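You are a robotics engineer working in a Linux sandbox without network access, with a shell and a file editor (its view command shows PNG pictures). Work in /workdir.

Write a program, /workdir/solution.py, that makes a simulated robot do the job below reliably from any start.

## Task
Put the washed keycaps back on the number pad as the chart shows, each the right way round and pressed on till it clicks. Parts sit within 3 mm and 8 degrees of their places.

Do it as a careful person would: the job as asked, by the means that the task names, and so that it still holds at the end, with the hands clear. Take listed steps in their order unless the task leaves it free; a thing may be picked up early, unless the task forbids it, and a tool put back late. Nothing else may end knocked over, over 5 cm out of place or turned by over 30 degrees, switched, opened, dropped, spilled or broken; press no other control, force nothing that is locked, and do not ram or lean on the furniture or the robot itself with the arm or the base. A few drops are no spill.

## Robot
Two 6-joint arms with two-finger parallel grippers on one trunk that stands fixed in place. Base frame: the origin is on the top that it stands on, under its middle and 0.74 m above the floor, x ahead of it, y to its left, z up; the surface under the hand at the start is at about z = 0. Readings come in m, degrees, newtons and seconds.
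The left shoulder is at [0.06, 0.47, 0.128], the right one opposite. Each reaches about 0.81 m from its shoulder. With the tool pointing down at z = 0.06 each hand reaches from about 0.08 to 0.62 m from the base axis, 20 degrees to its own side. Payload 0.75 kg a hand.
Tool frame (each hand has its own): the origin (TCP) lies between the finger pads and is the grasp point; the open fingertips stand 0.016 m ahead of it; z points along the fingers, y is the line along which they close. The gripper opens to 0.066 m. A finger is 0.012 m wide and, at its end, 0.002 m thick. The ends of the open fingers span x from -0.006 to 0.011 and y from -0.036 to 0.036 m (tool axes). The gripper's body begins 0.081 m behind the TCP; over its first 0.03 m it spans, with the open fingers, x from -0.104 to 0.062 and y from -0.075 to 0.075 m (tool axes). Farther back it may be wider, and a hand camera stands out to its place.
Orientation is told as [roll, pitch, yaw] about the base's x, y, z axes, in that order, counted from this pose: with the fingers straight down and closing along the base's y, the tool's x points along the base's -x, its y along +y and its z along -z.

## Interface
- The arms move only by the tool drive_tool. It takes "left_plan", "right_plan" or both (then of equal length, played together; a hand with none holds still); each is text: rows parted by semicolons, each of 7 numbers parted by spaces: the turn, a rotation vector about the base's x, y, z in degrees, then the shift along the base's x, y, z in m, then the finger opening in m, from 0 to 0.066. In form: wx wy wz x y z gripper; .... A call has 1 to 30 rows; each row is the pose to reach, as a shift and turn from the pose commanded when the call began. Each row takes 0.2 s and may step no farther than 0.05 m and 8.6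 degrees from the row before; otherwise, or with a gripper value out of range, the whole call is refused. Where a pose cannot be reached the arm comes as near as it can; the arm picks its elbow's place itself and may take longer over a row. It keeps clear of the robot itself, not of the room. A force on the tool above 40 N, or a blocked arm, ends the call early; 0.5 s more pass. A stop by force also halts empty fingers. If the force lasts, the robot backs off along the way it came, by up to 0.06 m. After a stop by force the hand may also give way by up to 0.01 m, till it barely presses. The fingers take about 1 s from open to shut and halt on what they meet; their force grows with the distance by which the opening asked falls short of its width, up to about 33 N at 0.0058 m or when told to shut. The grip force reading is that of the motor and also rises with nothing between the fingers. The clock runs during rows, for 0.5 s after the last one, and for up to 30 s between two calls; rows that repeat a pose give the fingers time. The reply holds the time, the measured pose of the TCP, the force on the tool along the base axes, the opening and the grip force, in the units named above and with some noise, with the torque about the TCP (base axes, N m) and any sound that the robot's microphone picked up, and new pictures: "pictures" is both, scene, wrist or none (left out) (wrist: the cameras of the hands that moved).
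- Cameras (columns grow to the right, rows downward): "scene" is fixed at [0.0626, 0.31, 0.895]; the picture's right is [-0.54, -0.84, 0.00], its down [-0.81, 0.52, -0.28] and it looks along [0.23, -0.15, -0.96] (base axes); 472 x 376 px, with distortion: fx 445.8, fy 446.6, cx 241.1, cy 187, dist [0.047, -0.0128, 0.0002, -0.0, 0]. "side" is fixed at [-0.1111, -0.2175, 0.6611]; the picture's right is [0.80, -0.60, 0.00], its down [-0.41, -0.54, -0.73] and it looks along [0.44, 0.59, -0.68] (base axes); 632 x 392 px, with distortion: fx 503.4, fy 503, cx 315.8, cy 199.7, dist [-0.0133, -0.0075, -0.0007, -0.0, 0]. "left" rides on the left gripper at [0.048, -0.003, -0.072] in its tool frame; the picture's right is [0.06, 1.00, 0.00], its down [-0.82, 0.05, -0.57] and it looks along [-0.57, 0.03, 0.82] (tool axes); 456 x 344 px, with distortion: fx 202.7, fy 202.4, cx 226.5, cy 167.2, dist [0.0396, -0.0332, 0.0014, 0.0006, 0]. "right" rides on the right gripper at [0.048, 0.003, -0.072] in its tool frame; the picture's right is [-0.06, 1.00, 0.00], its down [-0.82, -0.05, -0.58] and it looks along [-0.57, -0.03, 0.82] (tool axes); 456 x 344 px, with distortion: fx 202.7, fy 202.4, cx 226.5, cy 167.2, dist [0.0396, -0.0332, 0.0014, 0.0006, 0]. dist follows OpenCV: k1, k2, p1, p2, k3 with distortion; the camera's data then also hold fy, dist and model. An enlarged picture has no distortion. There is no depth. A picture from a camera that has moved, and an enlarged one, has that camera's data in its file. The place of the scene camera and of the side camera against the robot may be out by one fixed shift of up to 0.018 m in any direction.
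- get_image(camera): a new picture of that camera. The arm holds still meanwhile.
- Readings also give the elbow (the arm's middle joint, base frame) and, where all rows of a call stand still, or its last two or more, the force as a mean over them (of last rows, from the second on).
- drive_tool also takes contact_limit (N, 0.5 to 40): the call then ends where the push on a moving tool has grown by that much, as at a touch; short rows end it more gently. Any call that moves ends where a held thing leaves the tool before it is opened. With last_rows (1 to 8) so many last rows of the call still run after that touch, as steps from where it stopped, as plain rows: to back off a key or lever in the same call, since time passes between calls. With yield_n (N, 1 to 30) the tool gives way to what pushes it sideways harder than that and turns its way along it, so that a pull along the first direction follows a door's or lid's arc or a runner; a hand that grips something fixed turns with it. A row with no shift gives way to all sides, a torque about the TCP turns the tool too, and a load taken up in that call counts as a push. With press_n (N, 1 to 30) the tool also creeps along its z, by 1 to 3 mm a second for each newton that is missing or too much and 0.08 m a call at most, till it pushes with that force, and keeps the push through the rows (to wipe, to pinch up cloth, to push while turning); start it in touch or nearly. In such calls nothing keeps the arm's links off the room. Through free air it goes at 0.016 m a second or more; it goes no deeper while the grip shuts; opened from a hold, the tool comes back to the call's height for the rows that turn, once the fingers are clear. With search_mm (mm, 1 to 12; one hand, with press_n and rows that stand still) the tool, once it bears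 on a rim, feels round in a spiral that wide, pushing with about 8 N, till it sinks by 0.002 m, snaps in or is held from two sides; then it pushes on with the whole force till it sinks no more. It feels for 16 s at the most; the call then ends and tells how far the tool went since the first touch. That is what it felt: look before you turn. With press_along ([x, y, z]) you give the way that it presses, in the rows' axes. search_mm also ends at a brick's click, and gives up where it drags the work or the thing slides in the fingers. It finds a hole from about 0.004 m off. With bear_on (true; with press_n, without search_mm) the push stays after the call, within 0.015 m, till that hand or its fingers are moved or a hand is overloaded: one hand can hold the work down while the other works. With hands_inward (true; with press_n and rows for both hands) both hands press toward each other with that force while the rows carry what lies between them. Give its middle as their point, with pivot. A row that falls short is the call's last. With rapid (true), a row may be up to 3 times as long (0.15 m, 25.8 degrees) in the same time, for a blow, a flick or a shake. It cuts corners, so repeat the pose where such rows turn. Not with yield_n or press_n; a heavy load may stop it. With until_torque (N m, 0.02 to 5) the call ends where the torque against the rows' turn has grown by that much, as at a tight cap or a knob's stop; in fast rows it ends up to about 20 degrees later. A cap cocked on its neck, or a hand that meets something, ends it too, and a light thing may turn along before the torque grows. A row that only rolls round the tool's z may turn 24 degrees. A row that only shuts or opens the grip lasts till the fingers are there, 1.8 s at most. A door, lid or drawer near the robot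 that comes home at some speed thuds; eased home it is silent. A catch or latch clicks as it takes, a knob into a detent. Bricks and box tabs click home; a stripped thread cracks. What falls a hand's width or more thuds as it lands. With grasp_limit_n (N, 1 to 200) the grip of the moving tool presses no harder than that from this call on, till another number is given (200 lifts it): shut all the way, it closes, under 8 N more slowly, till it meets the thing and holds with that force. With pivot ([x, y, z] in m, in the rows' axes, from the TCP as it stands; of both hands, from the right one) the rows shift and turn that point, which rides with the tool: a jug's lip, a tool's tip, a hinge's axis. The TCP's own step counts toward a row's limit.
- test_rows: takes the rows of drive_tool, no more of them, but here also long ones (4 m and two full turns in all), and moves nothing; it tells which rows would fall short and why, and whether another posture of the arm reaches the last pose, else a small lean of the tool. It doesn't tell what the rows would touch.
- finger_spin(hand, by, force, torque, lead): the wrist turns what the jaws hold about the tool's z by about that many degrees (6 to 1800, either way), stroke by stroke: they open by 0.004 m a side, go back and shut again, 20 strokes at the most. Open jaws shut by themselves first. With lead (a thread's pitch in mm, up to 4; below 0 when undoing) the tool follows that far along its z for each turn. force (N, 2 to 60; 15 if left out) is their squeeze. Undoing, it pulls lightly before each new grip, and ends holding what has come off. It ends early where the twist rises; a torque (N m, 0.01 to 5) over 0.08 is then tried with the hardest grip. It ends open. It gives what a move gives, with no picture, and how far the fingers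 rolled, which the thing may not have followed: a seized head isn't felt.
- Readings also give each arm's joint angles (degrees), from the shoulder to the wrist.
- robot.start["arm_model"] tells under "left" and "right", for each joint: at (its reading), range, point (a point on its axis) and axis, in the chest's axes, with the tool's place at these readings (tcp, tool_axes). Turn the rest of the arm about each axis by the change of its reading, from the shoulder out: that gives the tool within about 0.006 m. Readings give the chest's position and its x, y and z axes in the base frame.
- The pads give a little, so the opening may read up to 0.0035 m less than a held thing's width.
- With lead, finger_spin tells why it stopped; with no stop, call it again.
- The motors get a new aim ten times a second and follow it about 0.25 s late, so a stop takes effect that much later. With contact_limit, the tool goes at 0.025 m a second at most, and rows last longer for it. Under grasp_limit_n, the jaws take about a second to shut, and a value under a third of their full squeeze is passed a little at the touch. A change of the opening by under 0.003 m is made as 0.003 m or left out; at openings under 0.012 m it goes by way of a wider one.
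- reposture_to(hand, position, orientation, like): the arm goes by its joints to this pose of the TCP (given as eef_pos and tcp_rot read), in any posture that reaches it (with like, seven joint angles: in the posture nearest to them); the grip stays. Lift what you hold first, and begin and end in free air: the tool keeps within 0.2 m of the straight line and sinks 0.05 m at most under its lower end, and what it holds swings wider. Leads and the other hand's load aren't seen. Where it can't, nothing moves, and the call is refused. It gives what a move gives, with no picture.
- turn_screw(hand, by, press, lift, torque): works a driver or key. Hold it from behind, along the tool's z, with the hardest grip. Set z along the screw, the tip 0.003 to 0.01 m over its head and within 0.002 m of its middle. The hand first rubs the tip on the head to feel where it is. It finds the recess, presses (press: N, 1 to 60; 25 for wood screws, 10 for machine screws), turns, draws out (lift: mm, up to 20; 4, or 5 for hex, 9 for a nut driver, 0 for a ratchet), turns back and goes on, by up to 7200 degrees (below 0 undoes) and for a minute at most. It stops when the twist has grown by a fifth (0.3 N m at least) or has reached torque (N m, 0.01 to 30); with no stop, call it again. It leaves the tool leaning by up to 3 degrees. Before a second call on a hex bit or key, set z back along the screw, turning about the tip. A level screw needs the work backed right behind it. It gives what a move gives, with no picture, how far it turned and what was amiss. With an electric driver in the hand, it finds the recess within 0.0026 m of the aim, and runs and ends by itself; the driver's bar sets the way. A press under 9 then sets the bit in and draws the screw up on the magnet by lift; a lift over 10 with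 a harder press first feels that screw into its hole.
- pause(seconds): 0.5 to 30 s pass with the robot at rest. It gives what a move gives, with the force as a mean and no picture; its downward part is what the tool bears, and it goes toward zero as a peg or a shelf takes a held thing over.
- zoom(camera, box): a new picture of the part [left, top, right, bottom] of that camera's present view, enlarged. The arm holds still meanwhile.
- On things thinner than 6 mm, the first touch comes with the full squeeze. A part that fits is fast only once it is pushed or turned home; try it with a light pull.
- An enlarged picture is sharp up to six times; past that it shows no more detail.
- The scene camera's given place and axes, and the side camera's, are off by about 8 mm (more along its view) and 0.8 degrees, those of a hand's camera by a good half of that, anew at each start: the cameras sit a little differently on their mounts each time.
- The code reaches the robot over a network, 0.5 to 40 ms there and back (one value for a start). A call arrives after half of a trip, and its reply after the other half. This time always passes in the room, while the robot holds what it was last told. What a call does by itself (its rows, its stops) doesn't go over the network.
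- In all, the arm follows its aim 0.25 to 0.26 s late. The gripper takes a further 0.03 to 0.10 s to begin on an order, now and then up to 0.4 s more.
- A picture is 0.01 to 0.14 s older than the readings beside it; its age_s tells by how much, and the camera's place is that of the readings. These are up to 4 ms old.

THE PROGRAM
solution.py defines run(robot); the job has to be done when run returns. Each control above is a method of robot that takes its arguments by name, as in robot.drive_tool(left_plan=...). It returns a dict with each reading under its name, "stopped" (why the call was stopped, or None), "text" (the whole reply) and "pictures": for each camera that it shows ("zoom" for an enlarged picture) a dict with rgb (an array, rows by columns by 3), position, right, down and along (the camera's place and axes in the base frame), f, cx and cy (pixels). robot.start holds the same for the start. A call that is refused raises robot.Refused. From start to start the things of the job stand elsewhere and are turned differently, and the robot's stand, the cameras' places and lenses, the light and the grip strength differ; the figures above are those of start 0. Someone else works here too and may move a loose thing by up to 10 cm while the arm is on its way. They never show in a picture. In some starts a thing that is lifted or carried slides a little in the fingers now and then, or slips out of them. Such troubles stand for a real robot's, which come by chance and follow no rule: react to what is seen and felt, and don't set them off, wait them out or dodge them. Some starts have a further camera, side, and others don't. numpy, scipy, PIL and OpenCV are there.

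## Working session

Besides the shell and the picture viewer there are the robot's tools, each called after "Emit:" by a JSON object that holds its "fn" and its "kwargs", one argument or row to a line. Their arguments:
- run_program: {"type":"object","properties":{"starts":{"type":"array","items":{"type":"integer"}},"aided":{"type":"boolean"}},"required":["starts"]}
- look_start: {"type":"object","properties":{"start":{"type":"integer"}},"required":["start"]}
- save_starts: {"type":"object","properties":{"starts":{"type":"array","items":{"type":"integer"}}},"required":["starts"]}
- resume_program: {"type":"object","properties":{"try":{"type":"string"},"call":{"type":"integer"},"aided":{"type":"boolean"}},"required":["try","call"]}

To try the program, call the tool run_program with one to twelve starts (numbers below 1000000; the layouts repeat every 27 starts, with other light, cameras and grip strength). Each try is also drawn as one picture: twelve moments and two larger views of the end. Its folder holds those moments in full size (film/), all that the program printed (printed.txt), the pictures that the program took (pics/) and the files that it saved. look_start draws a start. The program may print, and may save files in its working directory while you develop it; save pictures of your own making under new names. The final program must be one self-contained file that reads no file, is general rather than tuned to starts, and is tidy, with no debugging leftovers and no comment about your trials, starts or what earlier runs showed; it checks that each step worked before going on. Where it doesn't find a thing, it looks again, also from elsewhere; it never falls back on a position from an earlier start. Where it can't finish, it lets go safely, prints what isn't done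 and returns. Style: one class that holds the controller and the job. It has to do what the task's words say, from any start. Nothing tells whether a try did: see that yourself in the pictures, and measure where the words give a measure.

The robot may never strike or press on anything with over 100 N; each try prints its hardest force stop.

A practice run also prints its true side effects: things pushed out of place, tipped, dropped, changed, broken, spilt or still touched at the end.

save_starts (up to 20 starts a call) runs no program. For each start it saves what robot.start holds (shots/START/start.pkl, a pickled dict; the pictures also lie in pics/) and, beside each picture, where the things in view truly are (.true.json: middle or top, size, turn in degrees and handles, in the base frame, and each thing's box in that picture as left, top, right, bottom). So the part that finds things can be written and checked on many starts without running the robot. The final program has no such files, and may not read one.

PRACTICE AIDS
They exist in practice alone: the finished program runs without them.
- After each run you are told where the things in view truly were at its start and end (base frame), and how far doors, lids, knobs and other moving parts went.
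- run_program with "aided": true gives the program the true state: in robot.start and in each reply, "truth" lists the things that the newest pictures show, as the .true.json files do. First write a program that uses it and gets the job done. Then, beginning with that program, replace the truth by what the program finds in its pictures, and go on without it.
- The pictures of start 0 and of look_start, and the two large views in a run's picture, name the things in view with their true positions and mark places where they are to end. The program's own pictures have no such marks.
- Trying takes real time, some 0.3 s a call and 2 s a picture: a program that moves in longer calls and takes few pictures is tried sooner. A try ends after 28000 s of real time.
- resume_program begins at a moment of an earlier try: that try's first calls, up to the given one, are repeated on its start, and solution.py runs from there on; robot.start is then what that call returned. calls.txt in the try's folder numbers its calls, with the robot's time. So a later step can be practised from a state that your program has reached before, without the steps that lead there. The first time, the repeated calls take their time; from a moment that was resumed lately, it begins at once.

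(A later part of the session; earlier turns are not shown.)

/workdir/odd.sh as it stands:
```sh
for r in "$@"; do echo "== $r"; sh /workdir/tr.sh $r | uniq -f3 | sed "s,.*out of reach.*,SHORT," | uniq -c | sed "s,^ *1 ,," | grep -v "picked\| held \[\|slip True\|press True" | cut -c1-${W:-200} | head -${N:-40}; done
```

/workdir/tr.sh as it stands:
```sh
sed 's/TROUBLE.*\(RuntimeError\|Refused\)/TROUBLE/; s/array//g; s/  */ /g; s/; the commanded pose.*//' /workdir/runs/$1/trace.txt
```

```bash
cd /workdir; sed -i 's/| uniq -f3 |/| uniq -f3 | sed "s,.*out of reach.*,SHORT," | uniq -c | sed "s,^ *1 ,," |/' odd.sh; N=22 W=170 sh odd.sh $(cd runs; ls -d 040*)
```

```text
== 040_start1
#54 60s None calibrated True [299.2 249.5 -89.7]
#106 101s None 17 found
== 040_start14
#54 58s None calibrated True [246.7 202.6 -90.4]
#82 78s None 17 found
#85 82s num TROUBLE it is no longer where it was seen TRUE [379 458 6] 161 0
#85 82s num SEARCH from [306. 441. 12.] TRUE [379 458 6] 161 0
#88 85s num FOUND True [378. 460. 12.] False TRUE [379 458 6] 161 0
#398 475s one press False 31.0[ 1 0 11] 30.5[-1 2 20] 29.8[ 0 0 28] 29.8[-2 1 28] 30.9[0 0 2]
#410 492s one TOP True 0.0:(-0.2 -0.5 0.4)2N 0.0:(-0.6 -0.3 0.9)4N 0.0:(-0.5 -0.3 0.5)10N | 36.4[-2 0 15] 36.6[-2 -1 7]
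== 040_start15
#54 59s None calibrated True [297.2 252.4 -90.6]
#101 88s None 17 found
#104 92s num TROUBLE it is no longer where it was seen TRUE [127 414 6] -178 0
#104 92s num SEARCH from [187. 446. 12.] TRUE [127 414 6] -178 0
#108 94s num FOUND True [116. 414. 12.] False TRUE [117 409 6] -178 0
#108 94s num TROUBLE the arm cannot get at it TRUE [117 409 6] -178 0
#108 94s num SEARCH from [116. 414. 12.] TRUE [117 409 6] -178 0
#111 97s num FOUND True [116. 414. 12.] False TRUE [117 409 6] -178 0
#111 97s num TROUBLE the arm cannot get at it TRUE [117 409 6] -178 0
#111 97s num SEARCH from [116. 414. 12.] TRUE [117 409 6] -178 0
#112 97s num FOUND True [117. 414. 12.] False TRUE [117 409 6] -178 0
#112 97s num TROUBLE the arm cannot get at it TRUE [117 409 6] -178 0
#112 97s num SEARCH from [117. 414. 12.] TRUE [117 409 6] -178 0
#113 97s num FOUND True [117. 414. 12.] False TRUE [117 409 6] -178 0
#113 97s num TROUBLE the arm cannot get at it TRUE [117 409 6] -178 0
#113 97s num SEARCH from [117. 414. 12.] TRUE [117 409 6] -178 0
#114 97s num FOUND True [117. 414. 12.] False TRUE [117 409 6] -178 0
#114 97s num TROUBLE the arm cannot get at it TRUE [117 409 6] -178 0
#114 97s num SEARCH from [117. 414. 12.] TRUE [117 409 6] -178 0
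#115 97s num FOUND True [117. 414. 12.] False TRUE [117 409 6] -178 0
#115 97s num TROUBLE the arm cannot get at it TRUE [117 409 6] -178 0
#115 97s num SEARCH from [117. 414. 12.] TRUE [117 409 6] -178 0
== 040_start21
#58 68s None calibrated True [269.7 195.9 -75.9]
#120 126s None 17 found
 #207 240.8 stopped in row 4 (left hand): the held thing left the tool; the commanded p {}
#207 241s minus TROUBLE stopped in row 4 (left hand): the held thing left the tool; the comman TRUE [195 92 6] -174 0
#208 242s minus SEARCH from [215. 75. 61.] TRUE [195 92 6] -174 0
#211 245s minus FOUND True [196. 91. 12.] False TRUE [195 92 6] -174 0
 #378 450.6 stopped in row 4 (left hand): the held thing left the tool; the commanded p {}
#378 451s six TROUBLE stopped in row 4 (left hand): the held thing left the tool; the comman TRUE [331 156 6] 75 0
#379 452s six SEARCH from [325. 84. 59.] TRUE [331 156 6] 75 0
#397 466s six OUTLINE search_pad 5
#400 478s six FOUND True [331. 155. 12.] False TRUE [331 156 6] 75 0
#455 549s one TROUBLE it is no longer where it was seen TRUE [384 343 6] 21 0
#455 549s one SEARCH from [165. 187. 12.] TRUE [384 343 6] 21 0
#469 560s one FOUND True [384. 343. 12.] False TRUE [384 343 6] 21 0
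 #550 659.3 stopped in row 6 (left hand): the held thing left the tool; the commanded p {}
#550 659s zero TROUBLE stopped in row 6 (left hand): the held thing left the tool; the comman 0.0:(-1.6 0.6 -0.6)2N 0.0:(-1.1 -0.1 -0.4)1N | 
#552 663s zero SEARCH from [418. 74. 21.] 
#555 666s zero FOUND True [421. 76. 12.] False 
== 040_start22
#61 72s None calibrated True [298.4 149.3 -90.1]
#102 100s None 17 found
== 040_start23
#58 69s None calibrated True [326.7 191.5 -2.1]
#111 129s None 17 found
#197 240s star press False 30.5[ 2 -2 14] 30.1[ 2 -4 24] 30.0[ 2 -2 28] 29.9[ 1 -2 28] 30.6[ 2 -1 3]
#211 261s star TOP True 0.0:(0.0 0.5 -0.0)1N 0.0:(0.0 0.4 1.0)2N 0.0:(0.1 0.5 -0.2)10N | 35.2[-1 1 16] 34.6[ 0 -1 18] 34.8[ 0 -1 6]
#240 295s minus slip False 6.5:(-0.8 -1.5 6.6)1N 2.8:(-1.0 -1.3 2.7)2N 1.6:(-0.9 -0.9 1.9)2N 0.8:(-0.6 -0.7 0.4)2N -2.4:(-0.2 -1.0 -0.1)5N 0.4:(0.1 -0.7 0.0)6N 0.5:(0.1 -
#362 446s four press False 32.6[ 3 -1 12] 31.9[ 4 -5 20] 31.6[ 4 -2 26] 31.4[ 3 -3 31] 31.6[-2 5 6]
#373 462s four TOP True 0.0:(-2.2 0.4 0.1)1N 0.0:(-0.6 1.0 -0.1)4N | 34.1[-1 1 16] 34.2[1 0 4]
== 040_start27
#45 52s None calibrated False [248.2 250.9 -90.3]
#90 104s None calibrated True [248.4 250.6 -90.3]
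#140 143s None 17 found
#337 386s four TROUBLE it is not seen in the fingers TRUE [244 281 47] -88 0
#347 411s four PUT [ 88. 212. 0.] tilt 0 0.0:(-1.5 -0.2 -0.2)1N 0.0:(-3.3 0.4 0.7)6N | TRUE [ 89 211 6] 0 0
#347 411s four SEARCH from [ 88. 212. 0.] TRUE [ 89 211 6] 0 0
#350 415s four FOUND True [ 88. 212. 12.] False TRUE [ 89 211 6] 0 0
#376 447s four slip False 6.5:(-0.1 0.3 7.3)2N 2.8:(0.6 0.8 3.2)2N 1.6:(0.0 1.4 1.1)1N 0.8:(-0.2 1.7 -0.0)3N -2.4:(-0.1 1.4 -0.1)8N 0.4:(0.2 1.2 -0.5)9N -0.0:(0.2 0.9 -0.
 #499 595.0 stopped in row 6 (left hand): the held thing left the tool; the commanded p {}
#499 595s two TROUBLE stopped in row 6 (left hand): the held thing left the tool; the comman TRUE [165 5 6] -150 180
#500 596s two SEARCH from [193. 84. 62.] TRUE [165 5 6] -150 180
#507 602s two OUTLINE suspects 1 0.97 [164 6 6] t180 0.44 [188 19 8] t100
#522 616s two OUTLINE examine 5 0.85 [164 6 5] t179 0.55 [164 6 11] t12
#522 616s two FOUND True [164. 6. -1.] True TRUE [165 5 6] -150 180
#522 616s two TROUBLE the arm cannot get at it TRUE [165 5 6] -150 180
#522 616s two SEARCH from [164. 6. 6.] TRUE [165 5 6] -150 180
#525 621s two OUTLINE suspects 1 0.94 [164 6 6] t180 0.62 [175 14 8] t100
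#528 623s two OUTLINE suspects 1 0.77 [164 6 6] t180 0.57 [ 43 -15 8] t100
#549 638s two OUTLINE suspects 1 0.77 [386 -13 6] t180 0.48 [392 -31 8] t100
#564 652s two OUTLINE suspects 1 0.78 [389 -14 6] t180 0.64 [392 -45 8] t100
#605 694s two OUTLINE examine 4 0.56 [389 -14 6] t149
#605 694s two FOUND True [392. -13. 1.] True TRUE [165 5 6] -150 180
== 040_start7
#51 56s None calibrated True [250. 249.4 -89.8]
#111 108s None 17 found
#134 140s num press False 33.8[ 0 1 21] 33.6[ 0 1 25] 33.5[ 0 2 30] 33.5[ 0 1 28] 34.2[3 0 4]
#145 156s num TOP True 0.0:(-0.5 -0.7 0.4)2N 0.0:(-1.0 -0.4 0.5)2N | 35.6[ 1 -1 16] 34.5[ 1 -1 22] 35.0[-1 0 1]
#304 352s nine press False 31.6[ 0 0 14] 31.4[-2 1 24] 31.2[-1 1 29] 31.1[ 0 3 31] 31.9[2 0 2]
#315 367s nine TOP True 0.0:(-1.2 1.1 -0.6)2N 0.0:(-0.2 -0.2 0.4)5N | 34.7[-1 2 15] 34.8[1 0 4]
#472 575s two press False 33.3[ 3 -4 11] 32.5[ 6 -7 16] 32.2[ 4 -8 23] 31.9[ 6 -7 26] 32.2[-2 1 4]
#486 597s two TOP True 0.0:(-0.1 0.1 -1.0)1N 0.0:(-0.1 -0.2 0.6)0N 0.0:(-0.1 -0.8 0.7)4N | 37.2[ 1 -1 14] 35.7[ 2 -2 21] 36.1[-1 -1 5]
```

```bash
cd /workdir && cat build.sh && wc -l src/*.py core.py && ls
```

```text
cd /workdir; cat src/*.py > core.py; python3 -c "import core"
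    59 src/00_head.py
    17 src/01_const.py
    39 src/02_legends.py
   123 src/10_geom.py
   225 src/20_arm.py
   214 src/30_look.py
    97 src/40_caps.py
   198 src/45_find.py
   407 src/50_job.py
     4 src/99_tail.py
  1383 core.py
  2766 total
__pycache__
a1.py
a10.py
a11.py
a12.py
a2.py
a3.py
a4.py
a5.py
a6.py
a7.py
a8.py
a9.py
at1.pkl
at1.py
at2.py
at3.py
at4.py
at5.py
atlas.npy
build.sh
cal1.pkl
cal2.pkl
cal2.py
core.py
d1.py
d2.py
d3.py
dev.py
drop.py
ds1.pkl
ds1.py
ed.py
ev1.py
ev2.py
ev3.py
exp.py
full.py
held.pkl
lag.pkl
lag.py
layouts.pkl
ls_.py
mm.py
mont.py
odd.sh
off.py
pics
recal.py
rep5.pkl
rep6.pkl
rep7.pkl
runs
sh1.py
sh2.py
sh3.py
shots
solution.py
src
src_v1
st1.py
st2.py
st3.py
st4.py
start0
stiff.py
t1.py
t2.py
t3.py
tr.sh
tracer.py
tumble.py
vv.py
wrap.py
```

```bash
cd /workdir && cat src/00_head.py src/01_const.py; cut -c1-150 src/02_legends.py | head -12; cat src/10_geom.py src/20_arm.py
```

```text
"""Puts the keycaps back on the number pad, with the left arm and its hand camera.

The arm first calibrates itself on the pad's switches. Each cap is then found by its blue bar, read by its legend,
picked up, measured in the fingers, set on its stem, pressed home and checked. Lengths are in m, angles in rad, and a
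pose is a 4 x 4 matrix in the base frame. A cap's frame lies in the middle of its top face and the pad's on the table
under the middle of its keys, both with x to the right and y to the back. The hand's frame has the tool's axes and
lies between the very ends of the fingers.
"""
import base64
import itertools
import re
import zlib
from types import SimpleNamespace

import cv2
import numpy as np
from numpy.linalg import inv, norm
from scipy.optimize import least_squares
from scipy.spatial.transform import Rotation

MM = 0.001
DEG = np.pi / 180

# The chart: column and row of each key's middle, and its width and depth, all in key pitches.
CHART = {
    'num': (0, 0, 1, 1), 'slash': (1, 0, 1, 1), 'star': (2, 0, 1, 1), 'minus': (3, 0, 1, 1),
    'seven': (0, 1, 1, 1), 'eight': (1, 1, 1, 1), 'nine': (2, 1, 1, 1), 'plus': (3, 1.5, 1, 2),
    'four': (0, 2, 1, 1), 'five': (1, 2, 1, 1), 'six': (2, 2, 1, 1),
    'one': (0, 3, 1, 1), 'two': (1, 3, 1, 1), 'three': (2, 3, 1, 1), 'enter': (3, 3.5, 1, 2),
    'zero': (0.5, 4, 2, 1), 'dot': (2, 4, 1, 1),
}
# Row by row from the back, so that no cap has to go in between two others.
ORDER = sorted(CHART, key=lambda name: (CHART[name][1] + CHART[name][3] / 2, CHART[name][0]))
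PITCH = 19.05 * MM
CAP_WIDTH = 18 * MM
TOP_WIDTH = 13.7 * MM
CAP_HEIGHT = 11.8 * MM
SLIDER_WIDTH = 7.4 * MM     # the red square under a switch's stem
SLIDER_Z = 21.7 * MM
STEM_Z = 25.3 * MM
RIM_Z = 38.3 * MM           # top of a cap that stands on its stem beside the socket
SEAT_Z = 34.4 * MM          # top of a cap that is home
SITES = {name: np.array([(col - 1.5) * PITCH, (2 - row) * PITCH, 0]) for name, (col, row, _, _) in CHART.items()}
EXTRA = {name: (np.array(key[2:]) - 1) * PITCH for name, key in CHART.items()}    # size beyond that of a small cap
RED_OUTLINE = np.array(
    [[a * SLIDER_WIDTH / 2, b * SLIDER_WIDTH / 2, SLIDER_Z] for a in (-1, 1) for b in (-1, 1)]
    + [[a * u * MM, b * v * MM, STEM_Z] for a in (-1, 1) for b in (-1, 1) for u, v in ((2, 0.6), (0.6, 2))])
CORNERS = {name: np.array([[*(width + extra) / 2 * signs, z] for width, z in ((CAP_WIDTH, -CAP_HEIGHT), (TOP_WIDTH, 0))
                           for signs in ((1, 1), (-1, 1), (-1, -1), (1, -1))]) for name, extra in EXTRA.items()}
FACES = np.array([(i, (i + 1) % 4, i + 4) for i in range(4)] + [(2, 1, 0), (4, 5, 6)])      # three corners of each
EDGES = np.array([edge for i, j in ((0, 1), (1, 2), (2, 3), (3, 0))                         # two corners and two faces
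                  for edge in ((i, j, i, 4), (i + 4, j + 4, i, 5), (j, j + 4, i, j))])
LEVEL, PARALLEL, ANY_WAY = (0, 1, 5), (0, 1, 2, 5), range(6)      # the axes along and about which a cap is free
PLANAR = np.array([1, 1j, 0])

JOINTS = [0, 1, 3, 4, 5, 6]     # of the seven readings, those that are real joints
HOME = np.array([0, -4, 99, 0, 85, 0]) * DEG
DOWN = np.diag([-1.0, 1, -1, 1])
FINGER_END = 10 * MM            # width of the edge in which a finger ends
TRAVEL_Z = 0.06                 # fingertips this high carry a cap over everything on the mat
GRIP_DEPTH = 4.8 * MM           # of the fingertips under a cap's top
LEAST_DEPTH = 2.7 * MM          # any shallower, they would squeeze the cap out
WEDGE_DEPTHS = (np.inf, 6.8 * MM, 6 * MM)       # any deeper, they would wedge against no, one or two neighbours
SQUEEZE = 5 * MM                # the fingers close to this much less than a cap's foot, which makes a light grip
BLURS = np.array([1.4, 0.9, 0.6, 0.4]) * MM     # of the edges, while an outline is fitted to them
STIFFNESS = np.array([400, 400, 400, 100, 100, 100])    # of the joints, roughly (N m / rad)
CHART_LEAN = 27 * DEG
# Edges of the gripper in the tool frame: x, half width in y, z (mm).
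GRIPPER_OUTLINE = [(11, 20, 10), (-6, 20, 10), (22, 32, -30), (-22, 32, -30), (28, 45, -65), (-30, 45, -65),
                   (62, 18, -58), (62, 18, -90), (25, 75, -81), (-25, 75, -81), (25, 75, -115), (-25, 75, -115),
                   (-104, 32, -85), (-125, 32, -125), (40, 40, -150), (-60, 40, -150), (40, 45, -220), (-40, 45, -220)]
# Views of the pad: the hand's swing, tilt and roll (degrees), the pad's bearing in the picture, and its distance.
CALIBRATION_VIEWS = [(0, -15, 0, 0, 0.2), (-50, 18, 10, 0.3, 0.17), (-100, -12, -14, 0, 0.25), (-150, 15, 0, -0.35, 0.18),
                     (-140, -15, 12, 0.2, 0.19), (-80, 0, 18, 0, 0.17), (-20, 22, -12, -0.4, 0.28), (20, 0, 0, 0, 0.16),
                     (60, -15, 15, 0.4, 0.24), (110, 20, -10, 0, 0.17), (155, -10, 0, 0.35, 0.2), (140, 15, 15, 0, 0.27),
                     (80, 0, -20, -0.2, 0.18), (10, 22, 8, 0, 0.18)]

BAR_LENGTH = 8.52 * MM
BAR_WIDTH = 0.72 * MM
BAR_AHEAD = 5.19 * MM           # from the middle of a small cap to that of its blue bar
LEGEND_STEP = 0.25 * MM
# The legends in the chart's order: 42 rows by 48 columns each, six shades of ink, zipped.
LEGENDS = """
eNrtXYmWo7gORZL5/19+aPFGIFxlKj39puzTXZVQNyBv2uVs22r/9UYs7L+ZtuM19TdHM8hxlRuey17YfhfaZC+GF3/j76jsu3T8fryjM353/O53OuP1Add4
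sTczvhR9wBW+6DUqChjxB5Tv8PaHCX/g9M9XeJEidPyX+f50jIBc4vXJxz+xEel4fYhc4fXm9vwTXikKktlH3PEx2i94G2N7zvEBOu6qBCuebDbl1N9NH2Cf
O5A6HHa/iqcZL/YspZRsNR14e7nZwuo/2oKbf5O2+S/jq9W+sOOpbf2230V8+uwHz3hfk8cUH3xAdCr91bFwSP+LzNPFjo/rfCy4eKV4eoE3fOH6scLt0fwC
r/j4tR20lLamdO1tGbyI8IbRQ8pL+Jb+rfaX/JUCb8bnGD3WTXw8u46nv7InnT9g06RzQmyf2/orn8o2of/ZFdtYBAaXi1XwpvEkUJ5bFVwJfEngqYQg/RJ+
lrdYd+X3dPfLq8HI5+92N4X/cnf/ttWwf3nxl1R3jZMvbWe11eAdLK8q4cOOT+3IDN7MZGNAkA6mRhIbQ2RIQ1Fevrf/hOFrA/Ck5pqDBeRC5Hh0BpT97wmJ


def shift(x=0.0, y=0.0, z=0.0):
    pose = np.eye(4)
    pose[:3, 3] = x, y, z
    return pose


def turn(x=0.0, y=0.0, z=0.0):
    pose = np.eye(4)
    pose[:3, :3] = cv2.Rodrigues(np.array([x, y, z], float))[0]
    return pose


def motion(six):
    """A pose from a shift and a rotation vector."""
    return shift(*six[:3]) @ turn(*six[3:])


def flat(x, y, yaw, z=0.0):
    return shift(x, y, z) @ turn(z=yaw)


def yaw_of(pose):
    return np.arctan2(pose[1, 0], pose[0, 0])


def tilt_of(pose):
    return np.arccos(np.clip(pose[2, 2], -1, 1))


def difference(goal, pose):
    """Shift and rotation vector, in base axes, that take a pose to the goal."""
    return np.r_[goal[:3, 3] - pose[:3, 3], Rotation.from_matrix(goal[:3, :3] @ pose[:3, :3].T).as_rotvec()]


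def carry(pose, points):
    return np.asarray(points, float) @ pose[:3, :3].T + pose[:3, 3]


def box_distance(points, top, half):
    """Least distance of points from a block, given by its top face's pose and half sizes."""
    beyond = carry(inv(top), points)
    beyond[:, :2] = np.abs(beyond[:, :2]) - half
    return np.min(norm(np.maximum(beyond, 0), axis=1) + np.minimum(beyond.max(1), 0))


def project(view, points, camera=None):
    """Pixels at which a view shows points; camera stands in for the view's own pose."""
    seen = carry(inv(view.camera if camera is None else camera), points)
    return seen[..., :2] / np.maximum(seen[..., 2:], 1e-3) * view.f + view.centre


def on_level(view, pixels, z):
    """Points at height z that a view shows at these pixels."""
    pixels = np.atleast_2d(pixels)
    rays = np.c_[(pixels - view.centre) / view.f, np.ones(len(pixels))] @ view.camera[:3, :3].T
    return view.camera[:3, 3] + rays * (z - view.camera[2, 3]) / np.minimum(rays[:, 2:], -1e-3)


def relative(view, frame):
    """The view with its camera's pose told in another frame."""
    return SimpleNamespace(**{**vars(view), 'camera': inv(frame) @ view.camera})


def rectify(view, image, plane, size, step, fill=0):
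    """The image as seen square on to a plane: size (columns, rows) samples round its origin, y upward."""
    grid = np.array([[step, 0, -step * (size[0] - 1) / 2], [0, -step, step * (size[1] - 1) / 2], [0, 0, 0], [0, 0, 1]])
    lens = np.array([[view.f, 0, view.centre[0], 0], [0, view.f, view.centre[1], 0], [0, 0, 1, 0]])
    return cv2.warpPerspective(image, lens @ inv(view.camera) @ plane @ grid, tuple(size),
                               flags=cv2.INTER_LINEAR | cv2.WARP_INVERSE_MAP, borderValue=fill)


def blur(image, sigma):
    return cv2.GaussianBlur(image, (0, 0), sigma, borderType=cv2.BORDER_REFLECT)


def unit(image):
    """The pixels as a vector, such that the product of two is their correlation."""
    values = image.ravel() - image.mean()
    return values / (norm(values) + 1e-9)


MIDDLE = shift(z=-CAP_HEIGHT / 2)          # of a cap, in its frame
TIPS = shift(3.5 * MM, 0, 15.6 * MM)       # the hand's frame in the tool's
PAD_TOP, PAD_HALF = shift(y=6 * MM, z=16 * MM), np.array([47, 62]) * MM
KEYS_HALF = np.array([2, 2.5]) * PITCH


class KeycapFitter:
    """The controller and the job. A step that cannot be done raises RuntimeError."""

    def __init__(self, robot):
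        self.robot = robot
        self.reply = robot.start
        self.arms = {side: self.read_arm_model(side) for side in ('left', 'right')}
        self.arm = self.arms['left']
        self.lens = robot.start['pictures']['left']
        axes = np.column_stack([self.lens[key] for key in ('right', 'down', 'along')])
        camera = motion(np.r_[self.lens['position'], Rotation.from_matrix(axes).as_rotvec()])
        self.mount = inv(self.read_tool('left')) @ camera
        self.errors = np.zeros(21)          # joint zeros, base pose, bias of the read orientation, camera pose
        self.q = self.read_joints()         # where the joints are
        self.aim = self.q.copy()            # where they were last told to be
        self.sag = np.zeros(6)              # aim - q in the middle of each joint's friction band
        self.band = np.full(6, 0.5 * DEG)   # half the width of that band
        self.opening = 0.066
        self.chart_x = 0.41                 # the bench counts as free up to these bounds, which yield to what is found
        self.wall_y = 0.555
        self.neighbour_y = 0.03
        self.faces = self.draw_faces()
        self.pad = np.eye(4)
        self.loose = {}                     # pose of each cap that lies about
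        self.fallen = set()                 # those of them that are known by their outline alone
        self.last_seen = {}                 # where each cap was last
        self.seated = set()
        self.clicked = set()                # the caps that have been heard to click on
        self.name = None                    # of the cap that is being worked on
        self.held = None                    # its pose in the hand, while it is held
        self.tried = []                     # poses of the hand in which it has gone for a cap
        self.ruled_out = []                 # places of what looks like a cap but cannot be taken
        self.setbacks = 0
        self.random = np.random.default_rng(0)

    # ------------------------------------------------------------------ arm model

    def read_arm_model(self, side):
        model = self.robot.start['arm_model'][side]
        chest = np.array(self.robot.start['chest position'])
        axes = np.array(model['axis'])[JOINTS]
        rotation = Rotation.from_matrix(np.transpose(model['tool_axes'])).as_rotvec()
        return SimpleNamespace(zero=np.array(model['at'])[JOINTS] * DEG, limits=np.array(model['range'])[JOINTS] * DEG,
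                               points=np.array(model['point'])[JOINTS] + chest, axes=axes / norm(axes, axis=1)[:, None],
                               tool=motion(np.r_[model['tcp'] + chest, rotation]))

    def read_tool(self, side):
        rotation = Rotation.from_euler('xyz', self.reply[side + '_tcp_rot'], degrees=True).as_rotvec()
        return motion(np.r_[self.reply[side + '_eef_pos'], rotation]) @ DOWN

    def read_joints(self):
        """The joints, worked out from the tool's reading, which is finer than their own."""
        coarse = np.array(self.reply['left_joint angles'])[JOINTS] * DEG
        fine = self.solve(self.tool, self.read_tool('left'), coarse)
        return coarse if fine is None else fine

    def links(self, q, side='left'):
        """How far each link has moved from its place in the arm model."""
        arm, moved = self.arms[side], [np.eye(4)]
        for point, axis, angle in zip(arm.points, arm.axes, q - arm.zero):
            swing = turn(*axis * angle)
            swing[:3, 3] = point - swing[:3, :3] @ point
            moved.append(moved[-1] @ swing)
        return np.array(moved[1:])

    def tool(self, q, side='left'):
        """The tool's pose as the robot reads it."""
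        return self.links(q, side)[-1] @ self.arms[side].tool

    def true_tool(self, q, errors):
        pose = motion(errors[6:12]) @ self.tool(q + errors[:6])
        pose[:3, :3] = turn(*errors[12:15])[:3, :3] @ pose[:3, :3]
        return pose

    def hand(self, q=None):
        return self.true_tool(self.q if q is None else q, self.errors) @ TIPS

    def camera(self, q, errors=None):
        errors = self.errors if errors is None else errors
        return self.true_tool(q, errors) @ self.mount @ motion(errors[15:])

    def jacobian(self, q, point):
        links = self.links(q)
        axes = np.einsum('nij,nj->ni', links[:, :3, :3], self.arm.axes)
        points = np.einsum('nij,nj->ni', links[:, :3, :3], self.arm.points) + links[:, :3, 3]
        return np.vstack([np.cross(axes, point - points).T, axes.T])

    def solve(self, model, goal, q):
        """Joints near q at which model(joints) is the goal, or None."""
        for _ in range(25):
            pose = model(q)
            miss = difference(goal, pose)
            if np.abs(miss).max() < 1e-5:
                return q
            jacobian = self.jacobian(q, pose[:3, 3])
            step = np.linalg.solve(jacobian.T @ jacobian + 1e-6 * np.eye(6), jacobian.T @ miss)
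            q = q + step * min(1, 0.5 / np.abs(step).max())
        return None

    def joints_for(self, hand):
        """Joints for a pose of the hand, or None. The elbow stays bent, as the readings hold only then."""
        reach = hand[:3, 3] - 0.2 * hand[:3, 2] - self.arm.points[1]
        if norm(reach) > 0.6:
            return None
        q = np.array([np.arctan2(reach[1], reach[0]) * self.arm.axes[0, 2], 0, 1.7, 0, 1.44, 0])
        guess = self.hand(q)
        left = inv(guess) @ hand
        roll_sign = np.sign(self.jacobian(q, guess[:3, 3])[3:, 5] @ guess[:3, 2])
        q[5] = roll_sign * np.arctan2(left[1, 0] - left[0, 1], left[0, 0] + left[1, 1])
        q = self.solve(self.hand, hand, q)
        if q is None:
            return None
        q[5] = (q[5] + np.pi) % (2 * np.pi) - np.pi
        inside = np.all(q > self.arm.limits[:, 0] + 5 * DEG) and np.all(q < self.arm.limits[:, 1] - 5 * DEG)
        return q if inside and q[2] > 30 * DEG and q[4] > 15 * DEG else None

    def clearance(self, q):
        """Least distance of the gripper and the elbow from the furniture, and of the gripper's body from the work."""
        outline = np.array([[x, y, z] for x, half, z in GRIPPER_OUTLINE for y in (-half, 0, half)]) * MM
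        points = carry(self.true_tool(q, self.errors), outline)
        (x, y, z), body = points.T, points[outline[:, 2] < 0]
        shoulder = self.arm.points[1] + self.errors[6:9]
        elbow_y = shoulder[1] + (0.3 * np.sin(q[1]) - 0.025) * np.sin(q[0] * self.arm.axes[0, 2])
        return min(np.min((self.chart_x - x) * np.cos(CHART_LEAN) + z * np.sin(CHART_LEAN)),
                   self.wall_y - max(y.max(), elbow_y + 0.045 * abs(np.cos(q[0]))),
                   np.min(np.hypot(np.maximum(x, 0), y) - np.where(z < 0.08, 0.048, 0.036)),
                   np.min(np.maximum(y - self.neighbour_y, z - 0.07)),
                   np.min(np.hypot(x - shoulder[0], y - shoulder[1]) - np.where(z < 0.02, 0.09, 0.07)) / 2,
                   body[:, 2].min() - CAP_HEIGHT, box_distance(body, self.pad @ shift(z=SEAT_Z), KEYS_HALF))

    # ------------------------------------------------------------------ motion

    @staticmethod
    def plan_text(start, poses, opening):
        """Rows for the robot. Their turns run on past 180 degrees without a jump."""
        rows = [difference(pose, start) for pose in poses]
        for before, row in zip(rows, rows[1:]):
            if norm(row[3:] - before[3:]) > np.pi:
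                row[3:] *= 1 - 2 * np.pi / norm(row[3:])
        return '; '.join(' '.join(f'{v:.5f}' for v in (*row[3:] / DEG, *row[:3], opening)) for row in rows)

    def send(self, aims):
        """Plays joint aims, one a row. After a row that falls short, the others follow in a new call."""
        while len(aims):
            count = int(np.ceil(len(aims) / np.ceil(len(aims) / 22)))
            plan = self.plan_text(self.tool(self.aim), map(self.tool, aims[:count]), self.opening)
            self.reply = self.robot.drive_tool(left_plan=plan)
            short = re.search(r'out of reach.*?row (\d+)', self.reply['text'])
            count = int(short[1]) if short else count
            self.q, self.aim, aims = self.read_joints(), aims[count - 1], aims[count:]
            if short:
                self.aim = self.q + np.clip(self.aim - self.q, self.sag - self.band, self.sag + self.band)
            if re.search('snap|click', self.reply.get('heard', '')):
                self.clicked.add(self.name)
            if self.held is not None:
                self.last_seen[self.name] = self.hand()[:3, 3]
            if self.reply['stopped']:
                self.aim = self.q.copy()
                raise RuntimeError(self.reply['stopped'])

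    def rows_through(self, corners, stride, side='left'):
        """Joint aims along straight lines between the corners, which start and end gently."""
        rows = []
        for a, b in zip(corners, corners[1:]):
            poses = [self.tool(a + (b - a) * s, side) for s in np.linspace(0, 1, 9)]
            steps = np.array([difference(*pair) for pair in zip(poses[1:], poses)])
            length = 8 * max(norm(steps[:, :3], axis=1).max() / stride, norm(steps[:, 3:], axis=1).max() / (8 * DEG))
            speeds = np.r_[0.5, np.ones(int(length)), 0.5, 0.15]
            rows += [a + (b - a) * s for s in np.cumsum(speeds) / speeds.sum()]
        return rows

    def glide(self, path, stride=0.03):
        """Moves the joints through a path, each aimed as far beyond its goal as its friction holds it back."""
        corners, before, lead = [], self.q, self.aim - self.q - self.sag
        for goal in path:
            moving = np.abs(goal - before) > 0.3 * DEG
            lead = np.where(moving, np.sign(goal - before) * self.band, np.clip(lead, -self.band, self.band))
            corners = (corners or [before + self.sag + lead]) + [goal + self.sag + lead]
            before = goal
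        rows = self.rows_through(corners, stride)
        near = np.abs(corners[0] - self.aim).sum() < 5 * DEG
        self.send((corners[:1] if near else self.rows_through([self.aim, corners[0]], stride)) + rows + rows[-1:])
        self.sag = np.clip(self.sag + goal - self.q, -3 * DEG, 3 * DEG)

    def move_to(self, hand, stride=0.015):
        """Takes the hand straight to a pose nearby."""
        q = self.solve(self.hand, hand, self.q)
        if q is None:
            raise RuntimeError('a pose is out of reach')
        self.glide([q], stride)

    def nudge(self, change, rows=2):
        """Shifts the joints' aims a little and lets the arm come to rest."""
        self.send([self.aim + change * share for share in np.r_[np.arange(1, rows + 1) / rows, 1]])

    def lower(self, goal, gap, gain=0.6):
        """One step of a descent, to a gap above the goal. The joints stick and jump, so only part of a miss is made up."""
        hand = self.hand()
        miss = difference(shift(z=gap) @ goal, hand) * [gain, gain, 1, gain, gain, gain]
        self.nudge(np.linalg.solve(self.jacobian(self.q + self.errors[:6], hand[:3, 3] - self.errors[6:9]), miss),
                   2 + int(norm(miss[:3]) / (5 * MM)))
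        return self.hand()[:3, 3] - goal[:3, 3]

    def reachable(self, path):
        """Whether the robot itself lets the arm go through a path."""
        corners = [self.aim] + [q + self.sag for q in path]
        rows = [a + (b - a) * s for a, b in zip(corners, corners[1:]) for s in np.linspace(0, 1, 30 // len(path) + 1)[1:]]
        plan = self.plan_text(self.tool(self.aim), map(self.tool, rows), self.opening)
        return 'fall short' not in self.robot.test_rows(left_plan=plan)['text']

    def route(self, goal, onward):
        """A free path to the joints: straight, or by way of the open middle of the bench. None if there is none."""
        def over_bench(q, azimuth=None):
            return np.array([np.clip(q[0], 25 * DEG, 65 * DEG) if azimuth is None else azimuth,
                             -2 * DEG, 113 * DEG, 0, 69 * DEG, q[5]])

        low = min(self.hand()[2, 3], self.hand(goal)[2, 3], TRAVEL_Z) - 4 * MM
        tight = min(self.clearance(self.q), self.clearance(goal), 15 * MM) - 3 * MM
        here, there = over_bench(self.q), over_bench(goal)
        for path in ([goal], [(here + there) / 2, goal], [here, there, goal],
                     [over_bench(self.q, 45 * DEG), over_bench(goal, 45 * DEG), goal]):
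            samples = [a + (b - a) * s for a, b in zip([self.q] + path, path) for s in np.linspace(0, 1, 16)]
            room = min(self.clearance(q) for q in samples)
            if room >= tight and min(self.hand(q)[2, 3] for q in samples) >= low and self.reachable(path + onward):
                return path
        return None

    def travel(self, goal, onward=()):
        path = self.route(goal, list(onward))
        if path is not None:
            self.glide(path)
        return path is not None

    def set_opening(self, opening, rows=2):
        self.opening = opening
        self.send([self.aim] * rows)

    def park_right_arm(self):
        """Swings the right arm over to its own side if it stands over the mat."""
        here = self.arms['right'].zero
        if self.reply['right_eef_pos'][1] < -0.35:
            return
        raised = np.array([here[0], 0, 85 * DEG, 0, 95 * DEG, here[5]])
        rows = self.rows_through([here, raised, raised * [0, 1, 1, 1, 1, 0]], 0.04, 'right')
        for first in range(0, len(rows), 30):
            poses = [self.tool(q, 'right') for q in [here] + rows[first:first + 30]]
            self.reply = self.robot.drive_tool(right_plan=self.plan_text(poses[0], poses[1:], 0.066))
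            here = rows[first:first + 30][-1]
        if self.reply['right_eef_pos'][1] > -0.3:
            raise RuntimeError('the right arm did not get out of the way')

    def measure_friction(self):
        """Rocks all joints to and fro to find the band within which each stays where it is."""
        middle, lags = self.aim, []
        for sign in (1, -1):
            rows = self.rows_through([self.aim, middle + sign * 4 * DEG * np.array([1, 1, -1, 1, 1, 1])], 0.01)
            self.send(rows + rows[-1:])
            lags.append(self.aim - self.q)
        self.sag, self.band = (lags[0] + lags[1]) / 2, np.abs(lags[0] - lags[1]) / 2
```

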